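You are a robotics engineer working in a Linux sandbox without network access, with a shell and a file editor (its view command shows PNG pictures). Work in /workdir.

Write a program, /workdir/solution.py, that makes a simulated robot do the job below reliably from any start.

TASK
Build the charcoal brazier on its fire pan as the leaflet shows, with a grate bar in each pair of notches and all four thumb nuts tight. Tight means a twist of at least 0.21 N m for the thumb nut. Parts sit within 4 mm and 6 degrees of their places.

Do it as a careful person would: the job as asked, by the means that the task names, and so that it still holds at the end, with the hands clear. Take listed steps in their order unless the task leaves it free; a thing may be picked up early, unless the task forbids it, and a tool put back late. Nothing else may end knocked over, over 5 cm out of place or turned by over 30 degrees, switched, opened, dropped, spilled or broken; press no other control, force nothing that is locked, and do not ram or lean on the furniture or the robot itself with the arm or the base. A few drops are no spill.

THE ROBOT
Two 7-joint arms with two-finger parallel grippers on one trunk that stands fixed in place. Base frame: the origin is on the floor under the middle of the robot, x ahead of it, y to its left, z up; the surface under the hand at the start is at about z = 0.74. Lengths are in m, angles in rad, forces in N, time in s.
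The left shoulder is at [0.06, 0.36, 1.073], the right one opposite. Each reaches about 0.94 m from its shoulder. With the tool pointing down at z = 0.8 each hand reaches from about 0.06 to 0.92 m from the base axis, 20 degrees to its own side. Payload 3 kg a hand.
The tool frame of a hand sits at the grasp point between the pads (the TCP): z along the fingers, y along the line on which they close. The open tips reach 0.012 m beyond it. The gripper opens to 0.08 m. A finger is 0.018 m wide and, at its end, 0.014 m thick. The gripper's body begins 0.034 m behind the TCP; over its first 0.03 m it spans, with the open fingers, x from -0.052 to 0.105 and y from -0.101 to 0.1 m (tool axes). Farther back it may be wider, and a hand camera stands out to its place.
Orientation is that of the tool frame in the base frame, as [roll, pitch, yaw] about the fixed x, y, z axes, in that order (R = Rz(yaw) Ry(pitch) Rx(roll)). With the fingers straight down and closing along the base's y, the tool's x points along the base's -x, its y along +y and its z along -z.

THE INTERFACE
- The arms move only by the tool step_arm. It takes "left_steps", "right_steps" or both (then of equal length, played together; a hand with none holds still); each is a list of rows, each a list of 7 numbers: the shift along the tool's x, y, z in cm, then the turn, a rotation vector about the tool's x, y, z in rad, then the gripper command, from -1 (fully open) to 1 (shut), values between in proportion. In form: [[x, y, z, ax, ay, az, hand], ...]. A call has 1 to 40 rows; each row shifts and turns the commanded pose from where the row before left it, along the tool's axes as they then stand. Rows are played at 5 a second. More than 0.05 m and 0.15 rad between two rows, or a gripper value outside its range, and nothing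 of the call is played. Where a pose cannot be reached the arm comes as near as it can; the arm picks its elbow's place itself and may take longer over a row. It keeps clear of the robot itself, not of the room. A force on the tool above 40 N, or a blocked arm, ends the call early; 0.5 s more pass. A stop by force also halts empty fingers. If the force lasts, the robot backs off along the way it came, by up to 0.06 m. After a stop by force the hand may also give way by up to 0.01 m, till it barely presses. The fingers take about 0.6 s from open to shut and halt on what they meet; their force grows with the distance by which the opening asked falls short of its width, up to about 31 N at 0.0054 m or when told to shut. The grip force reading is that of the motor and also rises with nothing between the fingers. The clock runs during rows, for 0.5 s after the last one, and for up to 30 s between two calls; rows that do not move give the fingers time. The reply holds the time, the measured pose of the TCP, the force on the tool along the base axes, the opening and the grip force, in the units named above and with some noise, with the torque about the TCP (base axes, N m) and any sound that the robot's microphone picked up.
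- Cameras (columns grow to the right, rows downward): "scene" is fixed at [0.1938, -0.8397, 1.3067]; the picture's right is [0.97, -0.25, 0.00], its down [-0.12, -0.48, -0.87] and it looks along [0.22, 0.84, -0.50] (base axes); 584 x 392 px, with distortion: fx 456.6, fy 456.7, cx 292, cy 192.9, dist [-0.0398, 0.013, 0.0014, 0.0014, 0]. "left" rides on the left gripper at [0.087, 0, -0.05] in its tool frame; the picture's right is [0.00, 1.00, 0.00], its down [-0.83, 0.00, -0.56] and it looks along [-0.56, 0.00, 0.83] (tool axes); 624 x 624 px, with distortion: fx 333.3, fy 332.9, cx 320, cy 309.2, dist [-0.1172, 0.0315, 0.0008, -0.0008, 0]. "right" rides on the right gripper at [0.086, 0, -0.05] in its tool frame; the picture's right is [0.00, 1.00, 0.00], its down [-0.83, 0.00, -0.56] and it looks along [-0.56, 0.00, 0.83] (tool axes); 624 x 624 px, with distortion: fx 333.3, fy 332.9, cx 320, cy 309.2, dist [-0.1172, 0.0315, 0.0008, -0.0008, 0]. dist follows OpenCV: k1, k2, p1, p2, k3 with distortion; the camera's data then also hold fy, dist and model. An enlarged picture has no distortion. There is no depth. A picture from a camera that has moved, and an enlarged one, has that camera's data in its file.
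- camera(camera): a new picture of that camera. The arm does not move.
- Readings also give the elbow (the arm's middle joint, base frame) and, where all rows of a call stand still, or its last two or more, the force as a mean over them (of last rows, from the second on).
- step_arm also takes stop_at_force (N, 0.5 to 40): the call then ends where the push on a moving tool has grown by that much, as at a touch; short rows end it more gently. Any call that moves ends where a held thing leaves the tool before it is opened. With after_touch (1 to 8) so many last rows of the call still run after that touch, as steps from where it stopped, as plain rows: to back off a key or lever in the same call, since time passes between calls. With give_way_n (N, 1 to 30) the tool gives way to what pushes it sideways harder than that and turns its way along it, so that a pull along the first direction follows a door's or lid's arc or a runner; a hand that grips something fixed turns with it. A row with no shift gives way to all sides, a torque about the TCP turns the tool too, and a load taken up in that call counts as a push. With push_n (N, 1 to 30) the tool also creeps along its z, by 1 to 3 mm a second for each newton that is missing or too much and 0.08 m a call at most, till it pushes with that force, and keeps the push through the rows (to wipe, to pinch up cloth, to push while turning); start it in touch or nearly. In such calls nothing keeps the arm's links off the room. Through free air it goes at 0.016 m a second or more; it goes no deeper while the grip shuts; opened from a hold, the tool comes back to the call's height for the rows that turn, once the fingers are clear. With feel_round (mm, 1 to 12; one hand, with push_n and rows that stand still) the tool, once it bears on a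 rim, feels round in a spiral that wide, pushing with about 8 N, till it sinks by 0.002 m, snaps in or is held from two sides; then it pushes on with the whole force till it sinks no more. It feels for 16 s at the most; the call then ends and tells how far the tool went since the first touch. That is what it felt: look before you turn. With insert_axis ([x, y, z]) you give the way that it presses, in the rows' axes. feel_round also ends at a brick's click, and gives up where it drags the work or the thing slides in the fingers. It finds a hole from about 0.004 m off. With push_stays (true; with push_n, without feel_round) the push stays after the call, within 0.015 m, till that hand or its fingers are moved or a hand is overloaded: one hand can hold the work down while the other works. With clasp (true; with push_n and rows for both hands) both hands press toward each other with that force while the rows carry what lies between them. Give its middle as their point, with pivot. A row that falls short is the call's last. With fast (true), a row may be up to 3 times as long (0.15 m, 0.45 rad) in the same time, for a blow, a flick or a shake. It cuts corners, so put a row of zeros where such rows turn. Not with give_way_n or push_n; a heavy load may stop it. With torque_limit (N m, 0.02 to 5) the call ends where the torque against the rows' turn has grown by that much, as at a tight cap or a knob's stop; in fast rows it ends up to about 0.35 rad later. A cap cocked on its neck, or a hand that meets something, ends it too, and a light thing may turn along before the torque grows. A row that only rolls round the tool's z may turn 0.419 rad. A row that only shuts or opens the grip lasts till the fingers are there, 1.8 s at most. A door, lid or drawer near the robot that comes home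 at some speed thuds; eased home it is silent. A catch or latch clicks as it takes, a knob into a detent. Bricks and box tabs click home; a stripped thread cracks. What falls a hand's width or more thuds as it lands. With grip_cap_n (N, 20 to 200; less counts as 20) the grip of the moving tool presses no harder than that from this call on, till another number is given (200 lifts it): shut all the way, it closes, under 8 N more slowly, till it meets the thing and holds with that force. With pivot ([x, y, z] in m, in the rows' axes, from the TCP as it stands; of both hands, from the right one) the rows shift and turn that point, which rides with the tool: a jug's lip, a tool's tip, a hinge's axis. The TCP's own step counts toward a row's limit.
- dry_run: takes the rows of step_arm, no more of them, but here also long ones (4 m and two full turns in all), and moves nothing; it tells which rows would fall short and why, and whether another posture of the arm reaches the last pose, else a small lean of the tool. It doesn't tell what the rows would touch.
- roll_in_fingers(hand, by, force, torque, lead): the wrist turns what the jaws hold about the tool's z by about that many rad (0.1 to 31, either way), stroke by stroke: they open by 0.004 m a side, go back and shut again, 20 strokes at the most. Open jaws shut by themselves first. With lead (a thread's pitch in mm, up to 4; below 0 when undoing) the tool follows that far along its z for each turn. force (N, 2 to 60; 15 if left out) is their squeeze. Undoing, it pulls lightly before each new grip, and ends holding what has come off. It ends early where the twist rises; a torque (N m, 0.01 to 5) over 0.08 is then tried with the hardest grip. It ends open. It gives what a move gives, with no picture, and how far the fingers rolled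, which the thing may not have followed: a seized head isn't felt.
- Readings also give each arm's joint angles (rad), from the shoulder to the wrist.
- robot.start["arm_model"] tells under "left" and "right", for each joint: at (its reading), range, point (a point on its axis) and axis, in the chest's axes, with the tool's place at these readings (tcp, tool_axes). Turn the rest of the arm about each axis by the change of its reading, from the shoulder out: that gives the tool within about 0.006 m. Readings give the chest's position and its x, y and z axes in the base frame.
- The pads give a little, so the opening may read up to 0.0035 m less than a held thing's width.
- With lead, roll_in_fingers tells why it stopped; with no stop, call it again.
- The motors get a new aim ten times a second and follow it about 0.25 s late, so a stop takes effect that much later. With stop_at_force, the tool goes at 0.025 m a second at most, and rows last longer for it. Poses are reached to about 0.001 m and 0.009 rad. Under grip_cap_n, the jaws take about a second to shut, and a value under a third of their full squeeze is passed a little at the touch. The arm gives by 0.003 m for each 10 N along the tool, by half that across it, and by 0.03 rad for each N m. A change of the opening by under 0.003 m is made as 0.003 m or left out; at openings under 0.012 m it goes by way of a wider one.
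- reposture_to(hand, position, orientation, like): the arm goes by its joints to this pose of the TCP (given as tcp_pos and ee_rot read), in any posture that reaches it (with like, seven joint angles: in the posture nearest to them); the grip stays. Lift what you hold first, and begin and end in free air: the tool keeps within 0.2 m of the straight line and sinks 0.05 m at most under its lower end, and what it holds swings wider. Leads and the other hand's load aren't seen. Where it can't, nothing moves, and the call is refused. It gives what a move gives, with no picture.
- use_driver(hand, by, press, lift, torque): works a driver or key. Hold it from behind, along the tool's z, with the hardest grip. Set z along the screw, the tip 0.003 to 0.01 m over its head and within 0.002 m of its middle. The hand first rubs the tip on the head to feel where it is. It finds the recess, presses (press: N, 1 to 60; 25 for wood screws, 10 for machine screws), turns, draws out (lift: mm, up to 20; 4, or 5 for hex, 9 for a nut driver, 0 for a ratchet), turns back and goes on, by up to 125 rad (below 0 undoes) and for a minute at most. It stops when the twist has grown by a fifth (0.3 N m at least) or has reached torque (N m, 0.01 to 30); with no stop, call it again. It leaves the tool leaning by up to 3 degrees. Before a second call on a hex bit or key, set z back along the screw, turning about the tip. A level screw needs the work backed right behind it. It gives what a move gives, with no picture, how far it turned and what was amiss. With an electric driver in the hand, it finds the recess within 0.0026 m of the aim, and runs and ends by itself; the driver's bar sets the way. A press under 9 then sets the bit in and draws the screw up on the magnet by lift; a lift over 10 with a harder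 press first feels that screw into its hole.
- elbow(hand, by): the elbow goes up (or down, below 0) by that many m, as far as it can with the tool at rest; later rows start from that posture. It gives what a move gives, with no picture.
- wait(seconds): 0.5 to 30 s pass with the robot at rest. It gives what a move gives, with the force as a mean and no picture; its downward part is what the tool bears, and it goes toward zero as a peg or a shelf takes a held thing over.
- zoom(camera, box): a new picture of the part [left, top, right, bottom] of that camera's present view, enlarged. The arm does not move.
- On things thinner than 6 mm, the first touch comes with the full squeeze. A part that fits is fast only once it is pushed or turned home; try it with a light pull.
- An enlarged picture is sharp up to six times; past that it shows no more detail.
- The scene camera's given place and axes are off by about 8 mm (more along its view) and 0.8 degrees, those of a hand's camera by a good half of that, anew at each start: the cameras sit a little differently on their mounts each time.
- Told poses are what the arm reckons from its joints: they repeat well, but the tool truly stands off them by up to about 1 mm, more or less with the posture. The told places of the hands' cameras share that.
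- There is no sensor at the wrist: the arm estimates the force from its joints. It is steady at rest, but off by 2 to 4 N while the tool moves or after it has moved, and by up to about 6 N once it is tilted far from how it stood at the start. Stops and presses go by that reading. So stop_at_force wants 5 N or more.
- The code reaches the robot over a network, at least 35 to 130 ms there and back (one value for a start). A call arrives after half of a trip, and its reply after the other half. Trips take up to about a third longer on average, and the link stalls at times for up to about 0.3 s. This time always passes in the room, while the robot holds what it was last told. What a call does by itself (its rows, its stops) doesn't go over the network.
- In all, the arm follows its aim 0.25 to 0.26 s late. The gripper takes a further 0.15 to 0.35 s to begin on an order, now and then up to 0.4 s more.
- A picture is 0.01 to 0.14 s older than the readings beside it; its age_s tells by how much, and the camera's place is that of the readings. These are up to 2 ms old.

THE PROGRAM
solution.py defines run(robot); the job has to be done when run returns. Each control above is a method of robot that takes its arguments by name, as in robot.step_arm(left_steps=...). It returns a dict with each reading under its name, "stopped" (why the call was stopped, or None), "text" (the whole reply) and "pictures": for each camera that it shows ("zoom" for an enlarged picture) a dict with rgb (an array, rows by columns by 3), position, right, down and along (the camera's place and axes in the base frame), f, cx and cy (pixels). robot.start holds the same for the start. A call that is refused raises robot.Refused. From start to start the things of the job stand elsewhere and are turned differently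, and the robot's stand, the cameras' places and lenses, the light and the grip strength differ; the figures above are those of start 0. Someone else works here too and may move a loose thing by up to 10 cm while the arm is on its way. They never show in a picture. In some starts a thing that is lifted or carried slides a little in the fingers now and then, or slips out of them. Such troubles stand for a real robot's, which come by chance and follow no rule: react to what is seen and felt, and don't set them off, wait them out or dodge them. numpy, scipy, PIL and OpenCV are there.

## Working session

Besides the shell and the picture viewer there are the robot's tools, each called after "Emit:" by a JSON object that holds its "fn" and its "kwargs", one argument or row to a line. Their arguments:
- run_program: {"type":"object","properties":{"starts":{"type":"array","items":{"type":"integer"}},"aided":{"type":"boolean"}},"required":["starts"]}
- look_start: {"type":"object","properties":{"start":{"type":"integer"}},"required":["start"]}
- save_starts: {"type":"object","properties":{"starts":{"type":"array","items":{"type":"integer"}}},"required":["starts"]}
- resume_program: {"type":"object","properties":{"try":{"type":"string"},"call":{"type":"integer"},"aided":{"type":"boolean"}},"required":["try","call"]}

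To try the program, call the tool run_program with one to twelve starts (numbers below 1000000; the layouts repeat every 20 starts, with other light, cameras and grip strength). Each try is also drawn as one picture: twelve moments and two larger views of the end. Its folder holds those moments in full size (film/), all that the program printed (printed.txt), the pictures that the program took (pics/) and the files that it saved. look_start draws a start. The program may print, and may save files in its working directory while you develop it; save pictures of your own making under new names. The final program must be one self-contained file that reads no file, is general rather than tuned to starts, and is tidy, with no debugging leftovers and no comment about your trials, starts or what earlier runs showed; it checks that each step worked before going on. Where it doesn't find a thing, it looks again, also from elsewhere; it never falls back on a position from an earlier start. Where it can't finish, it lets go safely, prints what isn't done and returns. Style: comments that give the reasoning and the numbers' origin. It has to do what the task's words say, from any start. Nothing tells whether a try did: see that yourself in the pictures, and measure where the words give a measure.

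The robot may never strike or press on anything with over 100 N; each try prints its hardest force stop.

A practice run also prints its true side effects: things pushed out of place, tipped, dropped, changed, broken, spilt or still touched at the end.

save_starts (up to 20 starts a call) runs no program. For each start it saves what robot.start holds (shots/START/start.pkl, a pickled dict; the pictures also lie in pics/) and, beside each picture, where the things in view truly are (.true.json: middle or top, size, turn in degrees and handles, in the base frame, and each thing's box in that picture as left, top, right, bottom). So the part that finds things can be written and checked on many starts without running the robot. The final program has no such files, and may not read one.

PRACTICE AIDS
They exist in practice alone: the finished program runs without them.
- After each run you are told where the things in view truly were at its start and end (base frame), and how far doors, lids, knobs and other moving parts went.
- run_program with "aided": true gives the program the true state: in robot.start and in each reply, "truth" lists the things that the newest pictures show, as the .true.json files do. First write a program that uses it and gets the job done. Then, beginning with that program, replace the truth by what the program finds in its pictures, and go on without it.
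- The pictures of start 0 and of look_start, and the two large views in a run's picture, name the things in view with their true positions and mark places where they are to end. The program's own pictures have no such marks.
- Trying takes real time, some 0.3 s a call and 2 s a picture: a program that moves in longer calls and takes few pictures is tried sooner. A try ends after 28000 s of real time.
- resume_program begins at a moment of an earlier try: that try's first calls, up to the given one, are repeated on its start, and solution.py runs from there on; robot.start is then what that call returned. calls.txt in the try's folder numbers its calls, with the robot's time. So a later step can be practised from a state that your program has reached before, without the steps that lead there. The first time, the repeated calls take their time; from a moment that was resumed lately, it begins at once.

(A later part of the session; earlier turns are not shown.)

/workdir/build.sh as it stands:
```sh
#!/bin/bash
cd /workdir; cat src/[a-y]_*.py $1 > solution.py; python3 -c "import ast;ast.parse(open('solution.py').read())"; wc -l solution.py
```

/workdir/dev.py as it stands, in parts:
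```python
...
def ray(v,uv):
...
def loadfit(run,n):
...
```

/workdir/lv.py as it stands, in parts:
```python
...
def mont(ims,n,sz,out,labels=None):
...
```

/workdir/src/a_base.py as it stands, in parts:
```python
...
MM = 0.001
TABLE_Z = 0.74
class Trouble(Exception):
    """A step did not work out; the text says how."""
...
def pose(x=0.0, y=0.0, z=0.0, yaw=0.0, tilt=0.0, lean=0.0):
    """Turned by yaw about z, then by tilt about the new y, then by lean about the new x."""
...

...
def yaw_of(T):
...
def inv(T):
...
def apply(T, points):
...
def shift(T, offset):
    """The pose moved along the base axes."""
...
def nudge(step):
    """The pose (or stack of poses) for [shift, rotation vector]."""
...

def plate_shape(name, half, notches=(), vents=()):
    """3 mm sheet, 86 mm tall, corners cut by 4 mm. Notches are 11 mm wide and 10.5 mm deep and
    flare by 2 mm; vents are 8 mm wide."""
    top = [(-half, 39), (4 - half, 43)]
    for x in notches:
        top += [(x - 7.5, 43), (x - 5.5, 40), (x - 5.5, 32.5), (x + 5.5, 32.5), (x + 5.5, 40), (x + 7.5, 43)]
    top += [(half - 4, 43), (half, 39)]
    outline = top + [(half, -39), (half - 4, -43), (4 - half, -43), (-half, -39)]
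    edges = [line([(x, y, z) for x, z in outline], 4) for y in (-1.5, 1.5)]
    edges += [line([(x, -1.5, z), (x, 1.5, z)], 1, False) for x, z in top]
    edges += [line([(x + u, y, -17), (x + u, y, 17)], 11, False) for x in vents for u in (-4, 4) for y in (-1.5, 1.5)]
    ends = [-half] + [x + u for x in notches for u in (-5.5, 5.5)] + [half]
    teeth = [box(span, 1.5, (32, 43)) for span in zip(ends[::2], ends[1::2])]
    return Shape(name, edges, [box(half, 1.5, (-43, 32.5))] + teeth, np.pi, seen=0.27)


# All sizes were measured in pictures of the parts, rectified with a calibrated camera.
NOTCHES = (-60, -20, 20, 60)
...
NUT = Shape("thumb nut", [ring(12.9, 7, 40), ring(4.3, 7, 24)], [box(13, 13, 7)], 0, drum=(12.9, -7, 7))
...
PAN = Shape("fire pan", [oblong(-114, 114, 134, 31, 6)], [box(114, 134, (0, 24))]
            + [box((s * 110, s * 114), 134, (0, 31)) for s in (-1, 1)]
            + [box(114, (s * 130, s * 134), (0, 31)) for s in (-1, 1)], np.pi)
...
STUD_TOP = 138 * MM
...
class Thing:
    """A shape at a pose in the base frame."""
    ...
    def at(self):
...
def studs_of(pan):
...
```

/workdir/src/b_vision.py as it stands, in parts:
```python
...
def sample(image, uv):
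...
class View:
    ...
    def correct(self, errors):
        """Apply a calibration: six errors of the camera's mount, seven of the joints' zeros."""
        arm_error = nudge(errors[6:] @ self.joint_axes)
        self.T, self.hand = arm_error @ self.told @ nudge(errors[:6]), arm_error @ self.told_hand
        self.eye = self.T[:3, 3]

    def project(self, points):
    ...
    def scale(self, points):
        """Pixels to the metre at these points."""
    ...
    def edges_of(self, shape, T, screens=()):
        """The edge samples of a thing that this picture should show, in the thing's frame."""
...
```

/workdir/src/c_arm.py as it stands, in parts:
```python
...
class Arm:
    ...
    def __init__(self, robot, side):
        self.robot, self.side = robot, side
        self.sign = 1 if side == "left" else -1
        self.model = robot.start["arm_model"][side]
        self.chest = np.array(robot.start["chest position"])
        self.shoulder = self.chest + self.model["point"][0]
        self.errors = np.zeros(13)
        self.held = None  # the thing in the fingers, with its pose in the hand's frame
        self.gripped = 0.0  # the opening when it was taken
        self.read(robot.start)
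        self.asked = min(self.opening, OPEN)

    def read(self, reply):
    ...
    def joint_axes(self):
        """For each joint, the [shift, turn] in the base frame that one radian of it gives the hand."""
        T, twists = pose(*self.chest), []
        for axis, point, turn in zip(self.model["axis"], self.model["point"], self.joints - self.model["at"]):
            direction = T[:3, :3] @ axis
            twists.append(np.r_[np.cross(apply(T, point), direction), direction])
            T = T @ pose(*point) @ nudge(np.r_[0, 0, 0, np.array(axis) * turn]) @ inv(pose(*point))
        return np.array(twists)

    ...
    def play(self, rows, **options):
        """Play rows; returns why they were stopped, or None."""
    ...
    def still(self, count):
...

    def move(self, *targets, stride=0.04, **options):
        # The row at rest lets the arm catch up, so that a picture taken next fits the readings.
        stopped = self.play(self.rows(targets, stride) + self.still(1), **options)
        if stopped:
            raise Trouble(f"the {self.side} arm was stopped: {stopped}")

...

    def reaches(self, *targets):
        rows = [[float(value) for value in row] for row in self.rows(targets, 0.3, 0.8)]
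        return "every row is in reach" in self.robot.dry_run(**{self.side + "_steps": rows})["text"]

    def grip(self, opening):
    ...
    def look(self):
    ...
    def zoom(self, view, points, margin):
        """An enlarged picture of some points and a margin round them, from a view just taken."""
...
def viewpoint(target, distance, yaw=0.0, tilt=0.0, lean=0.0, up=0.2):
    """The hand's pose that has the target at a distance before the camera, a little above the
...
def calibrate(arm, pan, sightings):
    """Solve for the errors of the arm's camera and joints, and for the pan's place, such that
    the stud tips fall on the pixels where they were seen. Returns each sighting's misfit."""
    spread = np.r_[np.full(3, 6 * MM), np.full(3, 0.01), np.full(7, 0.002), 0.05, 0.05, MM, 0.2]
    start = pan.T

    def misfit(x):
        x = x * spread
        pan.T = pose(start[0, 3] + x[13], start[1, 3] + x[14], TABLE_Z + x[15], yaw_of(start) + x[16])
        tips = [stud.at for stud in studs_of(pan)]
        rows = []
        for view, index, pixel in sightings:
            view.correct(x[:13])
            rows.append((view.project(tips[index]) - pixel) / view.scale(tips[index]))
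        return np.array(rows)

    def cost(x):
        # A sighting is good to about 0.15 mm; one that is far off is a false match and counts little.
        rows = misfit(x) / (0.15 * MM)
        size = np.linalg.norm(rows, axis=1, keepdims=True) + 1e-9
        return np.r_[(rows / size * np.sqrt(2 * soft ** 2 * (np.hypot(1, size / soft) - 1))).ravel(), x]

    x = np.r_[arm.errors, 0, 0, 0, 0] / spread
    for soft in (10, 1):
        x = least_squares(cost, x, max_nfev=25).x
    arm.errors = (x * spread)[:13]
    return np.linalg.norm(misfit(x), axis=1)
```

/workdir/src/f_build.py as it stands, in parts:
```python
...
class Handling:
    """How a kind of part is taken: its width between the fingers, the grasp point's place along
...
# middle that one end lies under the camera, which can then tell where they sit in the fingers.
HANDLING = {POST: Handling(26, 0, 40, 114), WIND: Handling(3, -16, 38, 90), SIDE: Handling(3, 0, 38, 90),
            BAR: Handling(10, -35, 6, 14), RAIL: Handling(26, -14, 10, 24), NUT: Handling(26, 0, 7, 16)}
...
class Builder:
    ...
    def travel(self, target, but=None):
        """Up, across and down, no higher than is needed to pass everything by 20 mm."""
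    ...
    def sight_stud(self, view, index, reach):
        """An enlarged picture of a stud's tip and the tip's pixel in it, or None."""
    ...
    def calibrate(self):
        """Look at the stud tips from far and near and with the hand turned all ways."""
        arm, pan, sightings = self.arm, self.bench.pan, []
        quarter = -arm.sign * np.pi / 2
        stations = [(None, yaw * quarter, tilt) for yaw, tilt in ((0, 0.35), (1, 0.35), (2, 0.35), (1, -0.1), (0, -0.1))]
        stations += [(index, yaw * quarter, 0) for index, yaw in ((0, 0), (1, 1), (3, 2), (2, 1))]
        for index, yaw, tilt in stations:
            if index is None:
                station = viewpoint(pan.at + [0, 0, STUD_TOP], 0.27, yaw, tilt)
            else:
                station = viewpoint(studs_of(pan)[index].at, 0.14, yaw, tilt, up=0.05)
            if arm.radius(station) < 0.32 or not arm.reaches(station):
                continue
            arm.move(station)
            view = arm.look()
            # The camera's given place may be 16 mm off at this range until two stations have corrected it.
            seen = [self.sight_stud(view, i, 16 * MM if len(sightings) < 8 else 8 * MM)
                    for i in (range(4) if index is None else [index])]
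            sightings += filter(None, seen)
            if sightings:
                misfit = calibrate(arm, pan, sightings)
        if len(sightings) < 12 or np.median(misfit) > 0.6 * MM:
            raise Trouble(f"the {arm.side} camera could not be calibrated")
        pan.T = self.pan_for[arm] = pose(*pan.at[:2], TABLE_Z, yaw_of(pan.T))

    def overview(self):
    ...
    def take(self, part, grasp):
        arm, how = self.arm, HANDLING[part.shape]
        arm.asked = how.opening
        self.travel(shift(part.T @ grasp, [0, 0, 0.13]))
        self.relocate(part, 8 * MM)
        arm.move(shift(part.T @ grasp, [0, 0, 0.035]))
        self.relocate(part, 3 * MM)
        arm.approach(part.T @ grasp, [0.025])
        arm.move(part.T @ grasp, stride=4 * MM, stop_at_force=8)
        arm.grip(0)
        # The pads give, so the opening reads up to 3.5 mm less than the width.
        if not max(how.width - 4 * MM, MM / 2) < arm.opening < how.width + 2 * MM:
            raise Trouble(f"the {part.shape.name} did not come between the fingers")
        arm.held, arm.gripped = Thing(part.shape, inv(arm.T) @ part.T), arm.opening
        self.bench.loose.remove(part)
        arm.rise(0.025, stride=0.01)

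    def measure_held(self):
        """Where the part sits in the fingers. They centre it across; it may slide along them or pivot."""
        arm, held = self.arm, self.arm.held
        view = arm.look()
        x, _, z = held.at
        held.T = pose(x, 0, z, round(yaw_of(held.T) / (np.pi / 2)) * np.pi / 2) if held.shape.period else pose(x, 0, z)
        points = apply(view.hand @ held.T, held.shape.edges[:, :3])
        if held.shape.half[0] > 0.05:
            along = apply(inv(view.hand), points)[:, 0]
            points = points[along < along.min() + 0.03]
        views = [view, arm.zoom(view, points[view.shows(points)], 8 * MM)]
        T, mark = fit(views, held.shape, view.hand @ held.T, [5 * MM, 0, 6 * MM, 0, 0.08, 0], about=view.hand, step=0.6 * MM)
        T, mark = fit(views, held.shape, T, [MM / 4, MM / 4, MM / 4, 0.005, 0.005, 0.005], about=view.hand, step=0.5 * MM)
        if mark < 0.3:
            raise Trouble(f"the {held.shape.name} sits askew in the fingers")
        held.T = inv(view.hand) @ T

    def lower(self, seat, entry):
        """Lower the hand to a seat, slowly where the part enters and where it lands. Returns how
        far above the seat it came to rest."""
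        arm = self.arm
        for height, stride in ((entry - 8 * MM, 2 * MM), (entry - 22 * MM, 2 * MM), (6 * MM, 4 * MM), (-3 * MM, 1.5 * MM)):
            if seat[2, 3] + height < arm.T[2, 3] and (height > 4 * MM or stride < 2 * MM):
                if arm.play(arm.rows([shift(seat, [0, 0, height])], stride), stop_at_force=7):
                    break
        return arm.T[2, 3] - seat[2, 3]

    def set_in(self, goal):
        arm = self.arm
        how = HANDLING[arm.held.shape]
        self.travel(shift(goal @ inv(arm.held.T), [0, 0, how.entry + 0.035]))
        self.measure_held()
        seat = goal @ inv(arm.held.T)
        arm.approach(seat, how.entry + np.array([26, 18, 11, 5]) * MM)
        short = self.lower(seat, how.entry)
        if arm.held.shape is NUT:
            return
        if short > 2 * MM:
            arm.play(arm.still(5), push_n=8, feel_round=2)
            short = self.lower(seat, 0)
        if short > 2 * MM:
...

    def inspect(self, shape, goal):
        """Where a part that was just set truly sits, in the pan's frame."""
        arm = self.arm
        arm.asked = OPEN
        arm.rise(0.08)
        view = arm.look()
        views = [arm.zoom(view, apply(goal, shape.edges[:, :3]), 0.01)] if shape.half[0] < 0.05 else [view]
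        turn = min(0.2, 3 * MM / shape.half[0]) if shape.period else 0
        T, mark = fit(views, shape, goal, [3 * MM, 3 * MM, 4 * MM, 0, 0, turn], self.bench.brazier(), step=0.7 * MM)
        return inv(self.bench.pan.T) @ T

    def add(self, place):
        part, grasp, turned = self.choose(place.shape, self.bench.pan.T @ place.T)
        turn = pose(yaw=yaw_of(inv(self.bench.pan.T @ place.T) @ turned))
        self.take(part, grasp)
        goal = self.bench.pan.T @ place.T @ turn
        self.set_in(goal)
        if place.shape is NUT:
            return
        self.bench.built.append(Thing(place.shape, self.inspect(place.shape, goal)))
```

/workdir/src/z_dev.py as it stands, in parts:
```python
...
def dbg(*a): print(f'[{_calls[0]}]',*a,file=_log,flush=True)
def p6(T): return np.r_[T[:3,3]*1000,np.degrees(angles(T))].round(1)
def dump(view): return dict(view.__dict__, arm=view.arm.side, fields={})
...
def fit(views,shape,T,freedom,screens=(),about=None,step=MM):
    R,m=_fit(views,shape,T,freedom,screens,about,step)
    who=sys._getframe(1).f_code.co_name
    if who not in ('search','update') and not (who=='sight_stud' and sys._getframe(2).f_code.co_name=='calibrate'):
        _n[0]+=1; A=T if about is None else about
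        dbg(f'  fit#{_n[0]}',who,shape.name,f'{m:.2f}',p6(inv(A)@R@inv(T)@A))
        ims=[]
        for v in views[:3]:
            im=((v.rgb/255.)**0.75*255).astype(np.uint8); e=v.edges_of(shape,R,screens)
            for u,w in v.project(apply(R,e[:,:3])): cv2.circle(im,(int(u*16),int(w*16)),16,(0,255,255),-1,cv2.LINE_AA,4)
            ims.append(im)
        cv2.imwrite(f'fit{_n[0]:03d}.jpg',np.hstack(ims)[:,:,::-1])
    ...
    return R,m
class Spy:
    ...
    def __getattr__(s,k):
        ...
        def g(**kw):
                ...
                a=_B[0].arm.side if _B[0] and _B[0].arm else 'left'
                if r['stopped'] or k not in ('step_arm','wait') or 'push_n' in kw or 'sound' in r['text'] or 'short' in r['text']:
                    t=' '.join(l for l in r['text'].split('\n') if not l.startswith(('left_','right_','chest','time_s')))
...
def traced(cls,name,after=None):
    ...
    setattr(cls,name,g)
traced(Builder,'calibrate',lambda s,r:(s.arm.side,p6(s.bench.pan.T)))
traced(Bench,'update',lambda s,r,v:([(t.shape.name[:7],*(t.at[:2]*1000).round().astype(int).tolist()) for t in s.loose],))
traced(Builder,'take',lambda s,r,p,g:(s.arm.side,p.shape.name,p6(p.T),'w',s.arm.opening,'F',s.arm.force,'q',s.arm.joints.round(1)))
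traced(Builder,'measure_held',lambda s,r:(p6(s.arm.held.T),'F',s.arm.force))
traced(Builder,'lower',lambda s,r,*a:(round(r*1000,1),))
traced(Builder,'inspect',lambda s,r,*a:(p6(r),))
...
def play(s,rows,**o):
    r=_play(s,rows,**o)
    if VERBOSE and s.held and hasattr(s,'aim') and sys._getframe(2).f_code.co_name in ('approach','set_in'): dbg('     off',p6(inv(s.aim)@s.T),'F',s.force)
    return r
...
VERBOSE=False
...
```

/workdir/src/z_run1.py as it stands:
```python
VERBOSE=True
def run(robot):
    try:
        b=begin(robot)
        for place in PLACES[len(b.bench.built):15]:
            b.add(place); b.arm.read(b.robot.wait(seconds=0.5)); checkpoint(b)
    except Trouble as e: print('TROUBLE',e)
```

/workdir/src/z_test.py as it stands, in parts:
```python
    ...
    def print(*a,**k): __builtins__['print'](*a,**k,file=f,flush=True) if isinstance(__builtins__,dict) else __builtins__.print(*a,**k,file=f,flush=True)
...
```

```bash
cd /workdir && python3 - <<'E'
from dev import *
for n in (22,23):
    V,sh,T,_,R=loadfit('012_start2',n); v=V[0]
    for x in (60,30,0,-30,-60,-90):
        y=np.linspace(-4,4,161)*MM
        P=apply(R,np.c_[np.full(161,x*MM),y,np.full(161,0.043)])
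        pr=sample(v.rgb.astype(np.float32),v.project(P)[None])[0]; r=(pr[:,0]-pr[:,1])
        h=(r.max()+np.median(np.r_[r[:20],r[-20:]]))/2; k=np.flatnonzero(r>h)
        print(n,x,round(v.scale(P[80])/1000,2),(y[k[[0,-1]]]*1000).round(2),np.ptp(y[k]*1000).round(2))
V,sh,T,_,R=loadfit('012_start2',24); v=V[1]
for x in (100,90,80,60):
    y=np.linspace(-4,4,161)*MM
    P=apply(T,np.c_[np.full(161,x*MM),y,np.full(161,0.043)])
    pr=sample(v.rgb.astype(np.float32),v.project(P)[None])[0]; r=(pr[:,0]-pr[:,1])
    h=(r.max()+np.median(np.r_[r[:20],r[-20:]]))/2; k=np.flatnonzero(r>h)
    print('held',x,round(v.scale(P[80])/1000,2),(y[k[[0,-1]]]*1000).round(2),np.ptp(y[k]*1000).round(2))
E
```

```text
22 60 1.97 [-1.9   1.15] 3.05
22 30 1.79 [-1.65  1.25] 2.9
22 0 1.64 [-1.7  1.3] 3.0
22 -30 1.52 [-1.65  1.55] 3.2
22 -60 1.41 [-1.6   1.55] 3.15
22 -90 1.32 [-1.45  1.8 ] 3.25
23 60 3.72 [-1.55  1.  ] 2.55
23 30 3.12 [-1.6  1.1] 2.7
23 0 2.69 [-1.45  1.2 ] 2.65
23 -30 2.37 [-1.55  1.2 ] 2.75
23 -60 2.11 [-1.4  1.3] 2.7
23 -90 1.9 [-1.65  1.5 ] 3.15
held 100 13.1 [-1.4   1.05] 2.45
held 90 11.44 [-1.4   1.05] 2.45
held 80 10.15 [-1.4   1.05] 2.45
held 60 8.28 [-1.4  1. ] 2.4
```

```bash
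cd /workdir && python3 - <<'E'
s=open('src/a_base.py').read()
a=s.index("def plate_shape"); b=s.index("# All sizes were measured")
s=s[:a]+s[a:b].replace("1.5","1.25").replace('"""3 mm sheet','"""2.5 mm sheet')+s[b:]
open('src/a_base.py','w').write(s)
s=open('src/c_arm.py').read()
old=s[s.index("    def move(self"):s.index("    def reaches(self")]
new='''    def move(self, *targets, stride=0.04, start=None, **options):
        # The row at rest lets the arm catch up, so that a picture taken next fits the readings.
        stopped = self.play(self.rows(targets, stride, start=start) + self.still(1), **options)
        if stopped:
            raise Trouble(f"the {self.side} arm was stopped: {stopped}")

    def rise(self, by, stride=0.04):
        self.move(shift(self.T, [0, 0, max(by, 0)]), stride=stride)

    def approach(self, target, heights):
        """Come down over a target in stages. The joints' friction leaves the hand some 0.5 mm off
        after each, now this way and now that, so only the mean of these errors is corrected.
        Returns the pose from which the next rows are to be reckoned."""
        start = self.T
        for count, height in enumerate(heights, 2):
            stage = shift(target, [0, 0, height])
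            self.move(stage, stride=5 * MM, start=start, stop_at_force=8)
            error = inv(stage) @ self.T
            start = stage @ nudge(np.r_[error[:3, 3], Rotation.from_matrix(error[:3, :3]).as_rotvec()] / (count - 1))
        return start

'''
s=s.replace(old,new)
s+='''

def place_pan(pan, sightings):
    """The pan's pose from sightings of its studs, and how many of them agree with it."""
    def posed(x):
        return pose(*(pan.at[:2] + x[:2]), TABLE_Z, yaw_of(pan.T) + x[2] / 0.15)

    def misfit(x):
        tips = [stud.at for stud in studs_of(Thing(PAN, posed(x)))]
        return np.ravel([(view.project(tips[i]) - pixel) / view.scale(tips[i]) for view, i, pixel in sightings])

    result = least_squares(misfit, np.zeros(3), loss="soft_l1", f_scale=0.2 * MM, x_scale=MM)
    return posed(result.x), np.sum(np.linalg.norm(result.fun.reshape(-1, 2), axis=1) < 0.7 * MM)
'''
open('src/c_arm.py','w').write(s)
s=open('src/f_build.py').read()
s=s.replace("Handling(3, ","Handling(2.5, ")
old=s[s.index("    def measure_held(self"):s.index("    def inspect(self")]
new='''    def measure_held(self):
        """Where the part sits in the fingers."""
        arm, held = self.arm, self.arm.held
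        view = arm.look()
        x, _, z = held.at
        expected = pose(x, 0, z, round(yaw_of(held.T) / (np.pi / 2)) * np.pi / 2 if held.shape.period else 0)
        points = apply(expected, held.shape.edges[:, :3])
        if held.shape.half[0] > 0.05:
            points = points[(points[:, 0] < -0.055) & (points[:, 2] > -0.02)]
        views = [view, arm.zoom(view, apply(view.hand, points), 8 * MM)]
        T, mark = max((fit_held(views, held.shape, expected, slide) for slide in (2 * MM, 8 * MM)), key=lambda pair: pair[1])
        if mark < 0.4:
            raise Trouble(f"the {held.shape.name} sits askew in the fingers")
        held.T = T

    def measure_pan(self, yaw):
        """The pan is loose, so its studs are sighted anew before each part goes in."""
        arm, pan = self.arm, self.bench.pan
        self.travel(viewpoint(pan.at + [0, 0, STUD_TOP], 0.27, yaw, up=0.28))
        view = arm.look()
        sightings = list(filter(None, (self.sight_stud(view, index, 4 * MM) for index in range(4))))
        T, agreeing = place_pan(pan, sightings) if sightings else (pan.T, 0)
        if agreeing < 3:
            raise Trouble("the fire pan is no longer where it was")
        pan.T = self.pan_for[arm] = T

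    def lower(self, seat, entry, start=None):
        """Lower the hand to a seat, slowly where the part enters and where it lands. Returns how
        far above the seat it came to rest."""
        arm, rows = self.arm, []
        last = arm.T if start is None else start
        for height, stride in ((entry - 20 * MM, 1.5 * MM), (5 * MM, 4 * MM), (-3 * MM, 1.5 * MM)):
            target = shift(seat, [0, 0, max(height, -3 * MM)])
            if target[2, 3] < last[2, 3]:
                rows += arm.rows([target], stride, start=last)
                last = target
        arm.play(rows, stop_at_force=7)
        return arm.T[2, 3] - seat[2, 3]

    def set_in(self, goal):
        arm = self.arm
        how = HANDLING[arm.held.shape]
        self.travel(shift(goal @ inv(arm.held.T), [0, 0, how.entry + 0.04]))
        self.measure_held()
        seat = goal @ inv(arm.held.T)
        start = arm.approach(seat, how.entry + np.array([28, 19, 11, 4]) * MM)
        short = self.lower(seat, how.entry, start)
        if arm.held.shape is NUT:
            return
        for _ in range(3):
            if short > 2 * MM:
                arm.play(arm.still(5), push_n=8, feel_round=2)
                short = self.lower(seat, 0)
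        if short > 2 * MM:
            raise Trouble(f"the {arm.held.shape.name} stopped {short / MM:.1f} mm above its seat")
        arm.held = None
        arm.grip(how.width + 10 * MM)
        arm.rise(0.04, stride=0.02)

'''
s=s.replace(old,new)
s=s.replace("        goal = self.bench.pan.T @ place.T @ turn\n","        self.measure_pan(yaw_of(turned @ grasp))\n        goal = self.bench.pan.T @ place.T @ turn\n")
s=s.replace('''        arm.approach(part.T @ grasp, [0.025])
        arm.move(part.T @ grasp, stride=4 * MM, stop_at_force=8)
''','''        arm.approach(part.T @ grasp, [0.025, 0])
''')
s=s.replace("        self.bench.built.append(","        self.bench.built.append(")
open('src/f_build.py','w').write(s)
s=open('src/z_dev.py').read()
s=s.replace("    if who not in ('search','update') and","    quiet=who in ('sight_stud','fit_held')\n    if who=='sight_stud' and sys._getframe(2).f_code.co_name!='calibrate': _marks.append(round(m,2))\n    if who not in ('search','update','fit_held') and")
s=s.replace("        dbg(f'  fit#{_n[0]}'","        if not quiet: dbg(f'  fit#{_n[0]}'")
s+='''
_marks=[]
def _pm(s,r,*a):
    m=list(_marks); _marks.clear(); return (p6(s.bench.pan.T)[[0,1,3]],m,f'#{_n[0]}')
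traced(Builder,'measure_pan',_pm)
_fh=fit_held
def fit_held(views,shape,T,slide):
    R,m=_fh(views,shape,T,slide); _n[0]+=1
    dbg(f'  fit#{_n[0]} held',f'{m:.2f}',p6(T)[[0,2]],'->',p6(R))
    ims=[]
    for v in views:
        im=((v.rgb/255.)**0.75*255).astype(np.uint8); e=v.edges_of(shape,v.hand@R)
        for u,w in v.project(apply(v.hand@R,e[:,:3])): cv2.circle(im,(int(u*16),int(w*16)),16,(0,255,255),-1,cv2.LINE_AA,4)
        ims.append(im)
    cv2.imwrite(f'fit{_n[0]:03d}.jpg',np.hstack(ims)[:,:,::-1])
    pickle.dump(([dump(v) for v in views],shape.name,T,slide,[],None,None,R,m),open(f'fit{_n[0]:03d}.pkl','wb'))
    return R,m
'''
s=s.replace("traced(Builder,'measure_held',lambda s,r:(p6(s.arm.held.T),'F',s.arm.force))\n","")
s=s.replace("if VERBOSE and s.held and hasattr(s,'aim') and sys._getframe(2).f_code.co_name in ('approach','set_in'): dbg('     off',p6(inv(s.aim)@s.T),'F',s.force)","if VERBOSE and s.held and sys._getframe(2).f_code.co_name=='approach': _off.append(p6(inv(s.aim)@s.T)[:2].tolist())")
s=s.replace("traced(Builder,'lower',lambda s,r,*a:(round(r*1000,1),))","_off=[]\ndef _lo(s,r,*a):\n    o=list(_off); _off.clear(); return (round(r*1000,1),o,p6(inv(a[0])@s.arm.T),s.arm.force)\ntraced(Builder,'lower',_lo)")
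s=s.replace("if r['stopped'] or k not in","if (r['stopped'] and 'changed by as much' not in r['stopped']) or k not in")
open('src/z_dev.py','w').write(s)
E
./build.sh "src/z_dev.py src/z_run1.py"
```

```text
1185 solution.py
```

Emit:
{"fn": "run_program", "kwargs": {
  "starts": [2],
  "aided": true
}}

```text
start 2: the program ran to its end; ended at 146 s after 146 calls; force stops 0; side effects: brazier post is still touched; picture: runs/013_start2/film.png
truly, at the start (base frame, m): grooved post middle [0.337, -0.088, 0.785], turned -106.0 degrees; grate bar middle [0.35, 0.335, 0.748], turned -92.0 degrees; grooved post middle [0.413, -0.272, 0.785], turned 150.0 degrees; grate bar middle [0.388, 0.31, 0.748], turned -90.0 degrees; grooved post middle [0.41, -0.398, 0.785], turned -93.0 degrees; grate bar middle [0.435, 0.292, 0.748], turned -95.0 degrees; grooved post middle [0.412, -0.331, 0.785], turned -23.0 degrees; grate bar middle [0.497, 0.341, 0.748], turned -93.0 degrees; vented wind plate middle [0.587, -0.276, 0.791], turned -80.0 degrees; notched side plate middle [0.499, -0.292, 0.791], turned -80.0 degrees; top rail middle [0.547, 0.311, 0.744], turned -91.0 degrees; vented wind plate middle [0.632, -0.268, 0.791], turned -80.0 degrees; notched side plate middle [0.543, -0.284, 0.791], turned -80.0 degrees; top rail middle [0.617, 0.414, 0.744], turned -86.0 degrees; thumb nut middle [0.787, 0.329, 0.747], turned -12.0 degrees; thumb nut middle [0.531, -0.16, 0.747], turned 148.0 degrees
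truly, at the end (base frame, m): grooved post middle [0.337, -0.088, 0.785], turned -106.0 degrees; grate bar middle [0.35, 0.335, 0.748], turned -92.0 degrees; grooved post middle [0.5, 0.015, 1.043], turned -180.0 degrees; grate bar middle [0.388, 0.31, 0.748], turned -90.0 degrees; grooved post middle [0.41, -0.398, 0.785], turned -93.0 degrees; grate bar middle [0.435, 0.292, 0.748], turned -95.0 degrees; grooved post middle [0.412, -0.331, 0.785], turned -23.0 degrees; grate bar middle [0.497, 0.341, 0.748], turned -93.0 degrees; vented wind plate middle [0.587, -0.276, 0.791], turned -80.0 degrees; notched side plate middle [0.499, -0.292, 0.791], turned -80.0 degrees; top rail middle [0.547, 0.311, 0.744], turned -91.0 degrees; vented wind plate middle [0.632, -0.268, 0.791], turned -80.0 degrees; notched side plate middle [0.543, -0.284, 0.791], turned -80.0 degrees; top rail middle [0.617, 0.414, 0.744], turned -86.0 degrees; thumb nut middle [0.787, 0.329, 0.747], turned -12.0 degrees; thumb nut middle [0.531, -0.16, 0.747], turned 148.0 degrees
TROUBLE the fire pan is no longer where it was
```

```bash
cd /workdir && sed -n '2,3p;5,200p' runs/013_start2/dbg.txt | cut -c1-250; ls runs/013_start2/*.jpg | tail -5; python3 - <<'E'
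import cv2,glob
from lv import mont
F=sorted(glob.glob('runs/013_start2/fit*.jpg'))[-4:]
P=sorted(glob.glob('runs/013_start2/pics/*.png'))[-5:]
print(P)
mont([cv2.imread(f)[:,:,::-1] for f in P[:1]+F],5,320,'tmp/a.png')
E
```

```text
[57] calibrate left [501.   10.  740.    0.1   0.    0. ] 3s
[119] calibrate right [500.5   8.  740.   -0.2   0.    0. ] 4s
[129] checkpoint 0
[133]   fit#2 relocate post 0.89 [-0.1  0.1  0.  -0.3  0.   0. ]
[136]   fit#3 relocate post 0.81 [-1.   0.2  0.   0.1  0.   0. ]
[140] take right post [ 411.7 -275.3  785.    59.5    0.     0. ] w 0.0259 F [ 0.5  0.8 -1.1] q [-0.1 -0.   0.3  2.8  0.   0.3 -0.8] 0s
[146] measure_pan TROUBLE the fire pan is no longer where it was
runs/013_start2/fit003.jpg
runs/013_start2/fit004.jpg
runs/013_start2/fit005.jpg
runs/013_start2/fit006.jpg
runs/013_start2/fit007.jpg
['runs/013_start2/pics/161_right.png', 'runs/013_start2/pics/162_zoom.png', 'runs/013_start2/pics/163_zoom.png', 'runs/013_start2/pics/164_zoom.png', 'runs/013_start2/pics/165_zoom.png']
```

View /workdir/tmp/a.png

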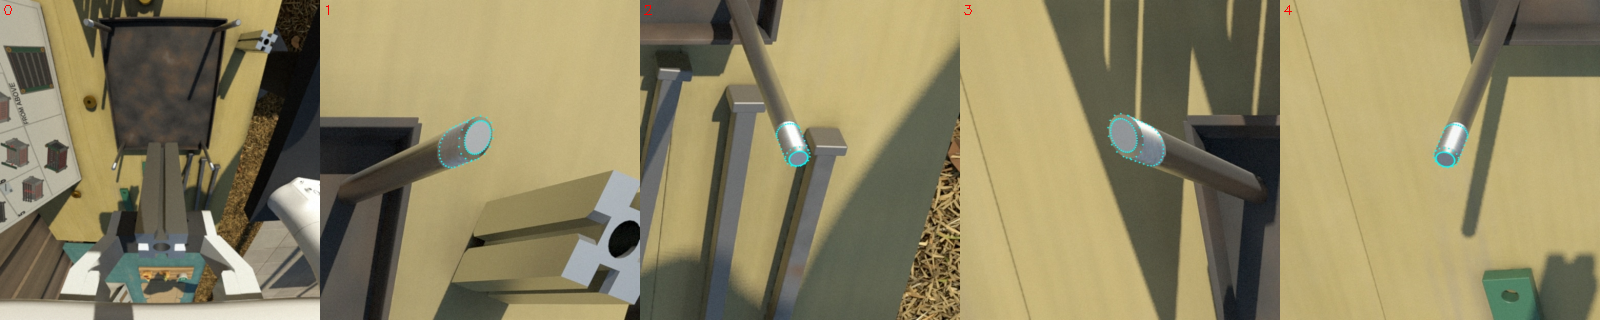

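```bash
cd /workdir && python3 - <<'E'
from dev import *
S=[]
for i,n in enumerate((4,5,6,7)):
    V,sh,T,_,R=loadfit('013_start2',n); print(p6(T)[:3],p6(R)[:3],p6(R)[:2]-p6(T)[:2], V[0].eye)
    S.append((V[0],i,V[0].project(R[:3,3])))
pan=Thing(PAN,pose(0.5005,0.008,0.74,-0.003))
T,n=place_pan(pan,S); print(p6(T),n)
E
```

```text
[ 405.2 -106.7  878. ] [ 405.7 -106.5  878. ] [0.5 0.2] [ 0.4989 -0.0742  1.1334]
[405.9 123.3 878. ] [406.3 122.2 878. ] [ 0.4 -1.1] [ 0.4989 -0.0742  1.1333]
[ 595.2 -107.2  878. ] [ 594.6 -107.1  878. ] [-0.6  0.1] [ 0.4989 -0.0743  1.1333]
[595.9 122.8 878. ] [595.3 121.7 878. ] [-0.6 -1.1] [ 0.4989 -0.0743  1.1333]
[500.5   8.1 740.   -0.2   0.    0. ] 2
```

```bash
cd /workdir && python3 - <<'E'
s=open('src/c_arm.py').read()
s=s.replace("self.errors = np.zeros(13)","self.errors = np.zeros(14)")
s=s.replace('''        """For each joint, the [shift, turn] in the base frame that one radian of it gives the hand."""''','''        """For each joint, the [shift, turn] in the base frame that one radian of it gives the hand;
        last, that of the whole arm standing higher."""''')
s=s.replace("return np.array(twists)","return np.array(twists + [[0, 0, 1, 0, 0, 0]])")
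s=s.replace("np.full(7, 0.002), 0.05, 0.05, MM, 0.2]","np.full(7, 0.002), MM, 0.05, 0.05, 0.2]")
s=s.replace("pose(start[0, 3] + x[13], start[1, 3] + x[14], TABLE_Z + x[15], yaw_of(start) + x[16])","pose(*(start[:2, 3] + x[14:16]), TABLE_Z, yaw_of(start) + x[16])")
s=s.replace("view.correct(x[:13])","view.correct(x[:14])").replace("np.r_[arm.errors, 0, 0, 0, 0]","np.r_[arm.errors, 0, 0, 0]").replace("(x * spread)[:13]","(x * spread)[:14]")
old=s[s.index("def place_pan"):]
s=s.replace(old,'''def place_pan(pan, sightings):
    """The pan's pose from sightings of its studs, and how many of them agree with it. The height
    is given some play, since the told place of the camera is off by up to 1 mm."""
    def posed(x, rise=0.0):
        return pose(*(pan.at[:2] + x[:2]), TABLE_Z + rise, yaw_of(pan.T) + x[2] / 0.15)

    def misfit(x):
        tips = [stud.at for stud in studs_of(Thing(PAN, posed(x, x[3])))]
        rows = [(view.project(tips[i]) - pixel) / view.scale(tips[i]) for view, i, pixel in sightings]
        return np.r_[np.ravel(rows), 0.2 * x[3]]

    result = least_squares(misfit, np.zeros(4), loss="soft_l1", f_scale=0.2 * MM, x_scale=MM)
    return posed(result.x), np.sum(np.linalg.norm(result.fun[:-1].reshape(-1, 2), axis=1) < 0.7 * MM)
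''')
open('src/c_arm.py','w').write(s)
s=open('src/b_vision.py').read()
s=s.replace("six errors of the camera's mount, seven of the joints' zeros.","six errors of the camera's mount, then those of the arm.")
open('src/b_vision.py','w').write(s)
s=open('src/f_build.py').read()
s=s.replace("        pan.T = self.pan_for[arm] = pose(*pan.at[:2], TABLE_Z, yaw_of(pan.T))\n","        self.pan_for[arm] = pan.T\n")
open('src/f_build.py','w').write(s)
s=open('src/z_dev.py').read()
s=s.replace("(s.arm.side,p6(s.bench.pan.T)))","(s.arm.side,p6(s.bench.pan.T),(s.arm.errors*1000).round(1)))")
open('src/z_dev.py','w').write(s)
E
./build.sh "src/z_dev.py src/z_run1.py"
```

```text
1188 solution.py
```

Emit:
{"fn": "run_program", "kwargs": {
  "starts": [2],
  "aided": true
}}

```text
start 2: the program ran to its end; ended at 364 s after 282 calls; force stops 0; side effects: brazier vented is still touched; picture: runs/014_start2/film.png
truly, at the start (base frame, m): grooved post middle [0.337, -0.088, 0.785], turned -106.0 degrees; grate bar middle [0.35, 0.335, 0.748], turned -92.0 degrees; grooved post middle [0.413, -0.272, 0.785], turned 150.0 degrees; grate bar middle [0.388, 0.31, 0.748], turned -90.0 degrees; grooved post middle [0.41, -0.398, 0.785], turned -93.0 degrees; grate bar middle [0.435, 0.292, 0.748], turned -95.0 degrees; grooved post middle [0.412, -0.331, 0.785], turned -23.0 degrees; grate bar middle [0.497, 0.341, 0.748], turned -93.0 degrees; vented wind plate middle [0.587, -0.276, 0.791], turned -80.0 degrees; notched side plate middle [0.499, -0.292, 0.791], turned -80.0 degrees; top rail middle [0.547, 0.311, 0.744], turned -91.0 degrees; vented wind plate middle [0.632, -0.268, 0.791], turned -80.0 degrees; notched side plate middle [0.543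, -0.284, 0.791], turned -80.0 degrees; top rail middle [0.617, 0.414, 0.744], turned -86.0 degrees; thumb nut middle [0.787, 0.329, 0.747], turned -12.0 degrees; thumb nut middle [0.531, -0.16, 0.747], turned 148.0 degrees
truly, at the end (base frame, m): grooved post middle [0.406, -0.105, 0.809], turned 180.0 degrees; grate bar middle [0.35, 0.335, 0.748], turned -92.0 degrees; grooved post middle [0.594, 0.125, 0.809], turned -180.0 degrees; grate bar middle [0.388, 0.31, 0.748], turned -90.0 degrees; grooved post middle [0.596, -0.104, 0.809], turned 0.0 degrees; grate bar middle [0.435, 0.292, 0.748], turned -95.0 degrees; grooved post middle [0.405, 0.125, 0.809], turned 0.0 degrees; grate bar middle [0.497, 0.341, 0.748], turned -93.0 degrees; vented wind plate middle [0.596, 0.01, 0.937], turned -90.0 degrees; notched side plate middle [0.499, -0.292, 0.791], turned -80.0 degrees; top rail middle [0.547, 0.311, 0.744], turned -91.0 degrees; vented wind plate middle [0.632, -0.268, 0.791], turned -80.0 degrees; notched side plate middle [0.543, -0.284, 0.791], turned -80.0 degrees; top rail middle [0.617, 0.414, 0.744], turned -86.0 degrees; thumb nut middle [0.787, 0.329, 0.747], turned -12.0 degrees; thumb nut middle [0.531, -0.16, 0.747], turned 148.0 degrees
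TROUBLE the vented wind plate sits askew in the fingers
```

```bash
cd /workdir && cat > lg.sh <<'E'
#!/bin/bash
# lg.sh run [from-call]
awk -v n=${2:-0} '{c=$1; gsub(/[\[\]]/,"",c); if (c+0>=n) print}' runs/$1/dbg.txt | grep -v "relocate\|fit#.* inspect\|update" | sed 's/  */ /g; s/\[ /[/g' | cut -c1-${3:-220}
E
chmod +x lg.sh; ./lg.sh 014_start2 50; cp $(ls runs/014_start2/fit*.jpg | tail -1) tmp/a.jpg
```

```text
[57] calibrate left [501. 9.9 740. 0.1 0. 0. ] [-2.2 -0.1 7.7 -4.7 0.4 10.9 -0. 0.8 -1.9 -0.3 0.2 1. -0.3 -0.7] 4s
[119] calibrate right [500.3 8.4 740. -0.1 0. 0. ] [1.1 1. -0.8 -2.1 2.6 3.6 0. -1.2 -0.8 1.7 1.3 0.1 -0. 1.1] 5s
[129] checkpoint 0
[140] take right post [412.6 -273.9 785. 59.4 0. 0. ] w 0.026 F [0.2 0. -1.9] q [-0.1 -0. 0.3 2.8 0.1 0.3 -0.8] 0s
[146] measure_pan [500.4 8.3 -0.1] [0.75, 0.57, 0.73, 0.59] #7 0s
[149] fit#8 held 0.76 [0. -39.6] -> [-0.5 0.4 -39.1 -0.1 0.1 -0.1]
[149] fit#9 held 0.76 [0. -39.6] -> [-0.6 0.4 -39.2 0. 0.2 -0.1]
[154] lower 98.4 [[-0.6, -0.3], [0.1, -0.1], [-0.0, -0.2], [-0.0, -0.3]] [0.5 0.1 98.4 0.1 -0. 0.1] [-0.6 1.3 0.1] 0s
[155] step_arm right p [0.5955 0.1234 0.8653] F [0.8, 1.2, 0.5] w 0.026 | the right tool went since the first touch: [-0.001, -0.0008, -0.0803]
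[156] lower 0.6 [] [-0.1 -0.4 0.6 0.1 0. 0.3] [0.2 -1.2 1.8] 0s
[161] inspect [94.4 114.7 70.1 90.2 0. 0. ] 1s
[162] checkpoint 1
[173] take right post [411.5 -332.7 785. 67.2 0. 0. ] w 0.026 F [0.6 0.5 -1.3] q [-0.2 -0.1 0.3 2.9 0.1 0.3 -1.1] 0s
[179] measure_pan [500.2 8.2 -0.1] [0.76, 0.55, 0.72, 0.52] #16 0s
[182] fit#17 held 0.81 [-0.4 -40.5] -> [-0.9 0.1 -40. -0.1 0. -0.2]
[182] fit#18 held 0.81 [-0.4 -40.5] -> [-0.9 0.1 -40. -0.2 0. -0.2]
[187] lower 98.4 [[-0.5, 0.2], [-0.3, -0.6], [0.1, -0.5], [1.0, -0.0]] [0.5 -0.1 98.4 -0.1 -0.1 0.2] [0.4 0.3 1.8] 0s
[188] step_arm right p [0.4066 0.1252 0.8666] F [-0.8, -0.3, 0.2] w 0.026 | the right tool went since the first touch: [0.0003, -0.0004, -0.0798]
[189] lower 0.4 [] [0.4 -0.3 0.4 -0.1 -0.2 -0.1] [-0.9 0.4 2.1] 0s
[194] inspect [-94.6 115.1 70.2 90.1 0. 0. ] 1s
[195] checkpoint 2
[206] take right post [409.3 -399.5 785. 87.2 0. 0. ] w 0.0259 F [-0.3 -0.5 -1.3] q [-0.4 -0.1 0.3 2.9 0. 0.3 -0.1] 0s
[212] measure_pan [500.5 8.5 -0.1] [0.74, 0.56, 0.71, 0.54] #25 0s
[215] fit#26 held 0.81 [0.4 -40.7] -> [-0.6 0.7 -40. 89.9 -0.7 -0.2]
[215] fit#27 held 0.80 [0.4 -40.7] -> [-0.6 0.7 -40. 89.9 -0.7 -0.2]
[220] lower 97.6 [[0.3, 0.0], [0.4, -0.1], [-0.0, -0.5], [-0.3, -0.4]] [-0.7 -1.9 97.6 -0.1 0.2 0. ] [-1.9 0.4 -1.3] 0s
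[221] step_arm right p [0.597 -0.1054 0.8661] F [-1.7, 1.2, 1.2] w 0.0259 | 
[222] lower 0.9 [] [-0.4 -0.4 0.9 -0.1 -0.4 -0.2] [1. -0.3 6.4] 0s
[227] inspect [95.6 -114.9 70.1 -179.7 0. 0. ] 1s
[228] checkpoint 3
[241] take left post [338.4 -88.3 785. 74.2 0. 0. ] w 0.0259 F [-0.3 0.1 -1.5] q [0.6 0.3 0.4 2.3 -0.2 0.5 0.9] 0s
[247] measure_pan [501.4 9.9 0.2] [0.77, 0.7, 0.78, 0.59] #34 0s
[250] fit#35 held 0.86 [-0.1 -40.6] -> [0.1 0.2 -40.4 89.9 -0. 0. ]
[250] fit#36 held 0.87 [-0.1 -40.6] -> [0.1 0.2 -40.3 89.8 -0. 0. ]
[256] lower 0.3 [[-0.5, -0.0], [0.9, -0.3], [-0.5, 0.2], [-0.3, -0.1]] [0.4 0.1 0.3 -0.3 0.1 -0. ] [-0.8 0.7 1.2] 0s
[261] inspect [-94.7 -114.6 70. -0.4 0. 0. ] 1s
[262] checkpoint 4
[273] take right vented wind plate [587.1 -277.6 791. -79.9 0. 0. ] w 0.0025 F [-0.1 -0.3 -2.3] q [-0.1 0.3 0.2 2.3 -0.1 0.5 -1.5] 0s
[279] measure_pan [500.7 8.4 -0. ] [0.77, 0.55, 0.66, 0.51] #43 0s
[282] fit#44 held 0.00 [15.9 -37.9] -> [15.4 0.6 -35.9 -179.9 -0.7 -0. ]
[282] fit#45 held 0.00 [15.9 -37.9] -> [15.5 0.6 -35.9 -179.9 -0.7 -0. ]
```

View /workdir/tmp/a.jpg

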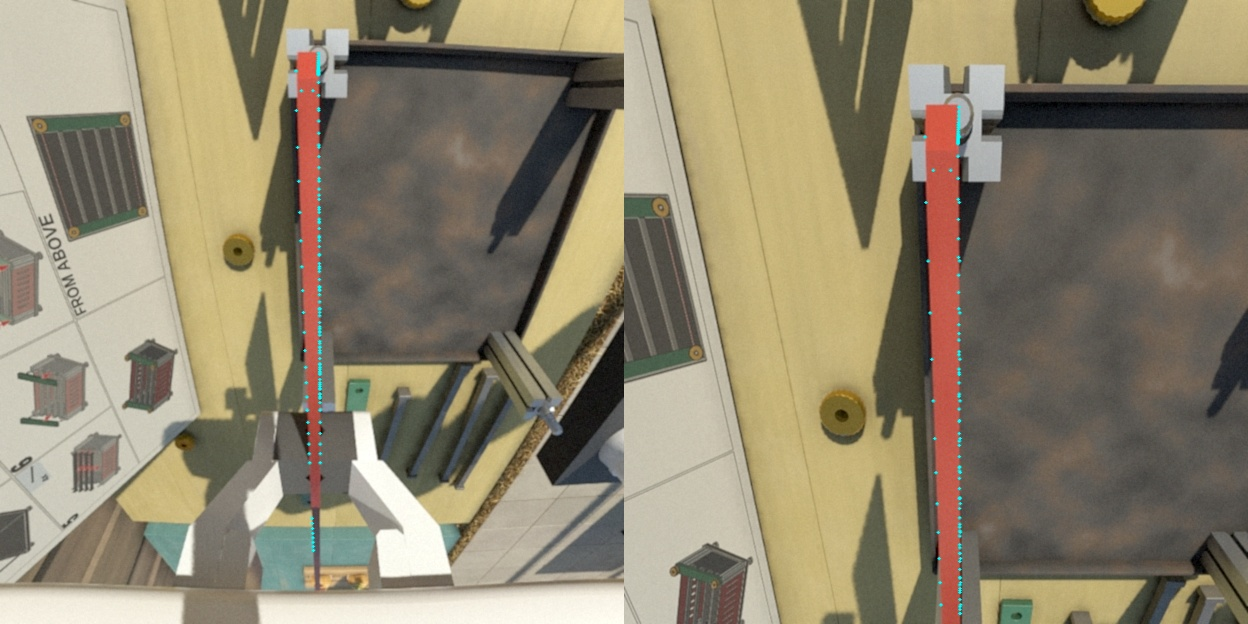

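```bash
cd /workdir && python3 - <<'E'
from dev import *
V,sh,T,_,R=loadfit('014_start2',44); v=V[1]
for uv in ((318,105),(319,149)):
    e,d=ray(v,uv); P=inv(v.hand@T); e=apply(P,e); d=P[:3,:3]@d
    print([ (e+d*(z*MM-e[2])/d[2]).round(4)*1000 for z in (43,41,40,39)])
s=open('src/a_base.py').read()
print(s[s.index('def plate_shape'):s.index('# All sizes')])
E
```

```text
[array([106.8,  -0.5,  43. ]), array([107. ,  -0.4,  41. ]), array([107.1,  -0.4,  40. ]), array([107.2,  -0.4,  39. ])]
[array([104.2,  -0.5,  43. ]), array([104.3,  -0.4,  41. ]), array([104.3,  -0.4,  40. ]), array([104.4,  -0.4,  39. ])]
def plate_shape(name, half, notches=(), vents=()):
    """2.5 mm sheet, 86 mm tall, corners cut by 4 mm. Notches are 11 mm wide and 10.5 mm deep and
    flare by 2 mm; vents are 8 mm wide."""
    top = [(-half, 39), (4 - half, 43)]
    for x in notches:
        top += [(x - 7.5, 43), (x - 5.5, 40), (x - 5.5, 32.5), (x + 5.5, 32.5), (x + 5.5, 40), (x + 7.5, 43)]
    top += [(half - 4, 43), (half, 39)]
    outline = top + [(half, -39), (half - 4, -43), (4 - half, -43), (-half, -39)]
    edges = [line([(x, y, z) for x, z in outline], 4) for y in (-1.25, 1.25)]
    edges += [line([(x, -1.25, z), (x, 1.25, z)], 1, False) for x, z in top]
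    edges += [line([(x + u, y, -17), (x + u, y, 17)], 11, False) for x in vents for u in (-4, 4) for y in (-1.25, 1.25)]
    ends = [-half] + [x + u for x in notches for u in (-5.5, 5.5)] + [half]
    teeth = [box(span, 1.25, (32, 43)) for span in zip(ends[::2], ends[1::2])]
    return Shape(name, edges, [box(half, 1.25, (-43, 32.5))] + teeth, np.pi, seen=0.27)
```

```bash
cd /workdir && python3 - <<'E'
s=open('src/a_base.py').read()
s=s.replace("corners cut by 4 mm","corners cut by 3 mm").replace("top = [(-half, 39), (4 - half, 43)]","top = [(-half, 40), (3 - half, 43)]").replace("top += [(half - 4, 43), (half, 39)]","top += [(half - 3, 43), (half, 40)]")
s=s.replace("[(half, -39), (half - 4, -43), (4 - half, -43), (-half, -39)]","[(half, -40), (half - 3, -43), (3 - half, -43), (-half, -40)]")
s=s.replace("(x, 1.25, z)], 1, False)","(x, 1.25, z)], 0.8, False)")
s=s.replace("ends = [-half] + [x + u for x in notches for u in (-5.5, 5.5)] + [half]","ends = [3 - half] + [x + u for x in notches for u in (-7.5, 7.5)] + [half - 3]")
open('src/a_base.py','w').write(s)
E
python3 - <<'E'
from dev import *
V,sh,T,_,R=loadfit('014_start2',44)
for slide in (0.002,0.008):
    R,m=fit_held(V,sh,T,slide); print('   ',p6(R),round(m,2))
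E
echo "014_start2 262" > resume.txt; ./build.sh "src/z_dev.py src/z_run1.py"
```

```text
    [  12.3    0.6  -36.6 -179.9   -1.4   -0. ] 0.43
    [  12.3    0.6  -36.6 -179.9   -1.5   -0. ] 0.42
1188 solution.py
```

Emit:
{"fn": "resume_program", "kwargs": {
  "try": "014_start2",
  "call": 262,
  "aided": true
}}

```text
start 2: the program ran to its end; ended at 433 s after 31 calls; force stops 0; side effects: brazier vented is still touched; picture: runs/015_start2/film.png
truly, at the start (base frame, m): grooved post middle [0.337, -0.088, 0.785], turned -106.0 degrees; grate bar middle [0.35, 0.335, 0.748], turned -92.0 degrees; grooved post middle [0.413, -0.272, 0.785], turned 150.0 degrees; grate bar middle [0.388, 0.31, 0.748], turned -90.0 degrees; grooved post middle [0.41, -0.398, 0.785], turned -93.0 degrees; grate bar middle [0.435, 0.292, 0.748], turned -95.0 degrees; grooved post middle [0.412, -0.331, 0.785], turned -23.0 degrees; grate bar middle [0.497, 0.341, 0.748], turned -93.0 degrees; vented wind plate middle [0.587, -0.276, 0.791], turned -80.0 degrees; notched side plate middle [0.499, -0.292, 0.791], turned -80.0 degrees; top rail middle [0.547, 0.311, 0.744], turned -91.0 degrees; vented wind plate middle [0.632, -0.268, 0.791], turned -80.0 degrees; notched side plate middle [0.543, -0.284, 0.791], turned -80.0 degrees; top rail middle [0.617, 0.414, 0.744], turned -86.0 degrees; thumb nut middle [0.787, 0.329, 0.747], turned -12.0 degrees; thumb nut middle [0.531, -0.16, 0.747], turned 148.0 degrees
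truly, at the end (base frame, m): grooved post middle [0.405, -0.105, 0.809], turned 180.0 degrees; grate bar middle [0.35, 0.335, 0.748], turned -92.0 degrees; grooved post middle [0.594, 0.125, 0.809], turned 176.0 degrees; grate bar middle [0.388, 0.31, 0.748], turned -90.0 degrees; grooved post middle [0.595, -0.105, 0.809], turned -4.0 degrees; grate bar middle [0.435, 0.292, 0.748], turned -95.0 degrees; grooved post middle [0.405, 0.125, 0.809], turned 0.0 degrees; grate bar middle [0.497, 0.341, 0.748], turned -93.0 degrees; vented wind plate middle [0.587, -0.276, 0.791], turned -80.0 degrees; notched side plate middle [0.499, -0.292, 0.791], turned -80.0 degrees; top rail middle [0.547, 0.311, 0.744], turned -91.0 degrees; vented wind plate middle [0.595, 0.011, 0.807], turned -89.0 degrees; notched side plate middle [0.543, -0.284, 0.791], turned -80.0 degrees; top rail middle [0.617, 0.414, 0.744], turned -86.0 degrees; thumb nut middle [0.787, 0.329, 0.747], turned -12.0 degrees; thumb nut middle [0.531, -0.16, 0.747], turned 148.0 degrees
TROUBLE the vented wind plate stopped 3.0 mm above its seat
```

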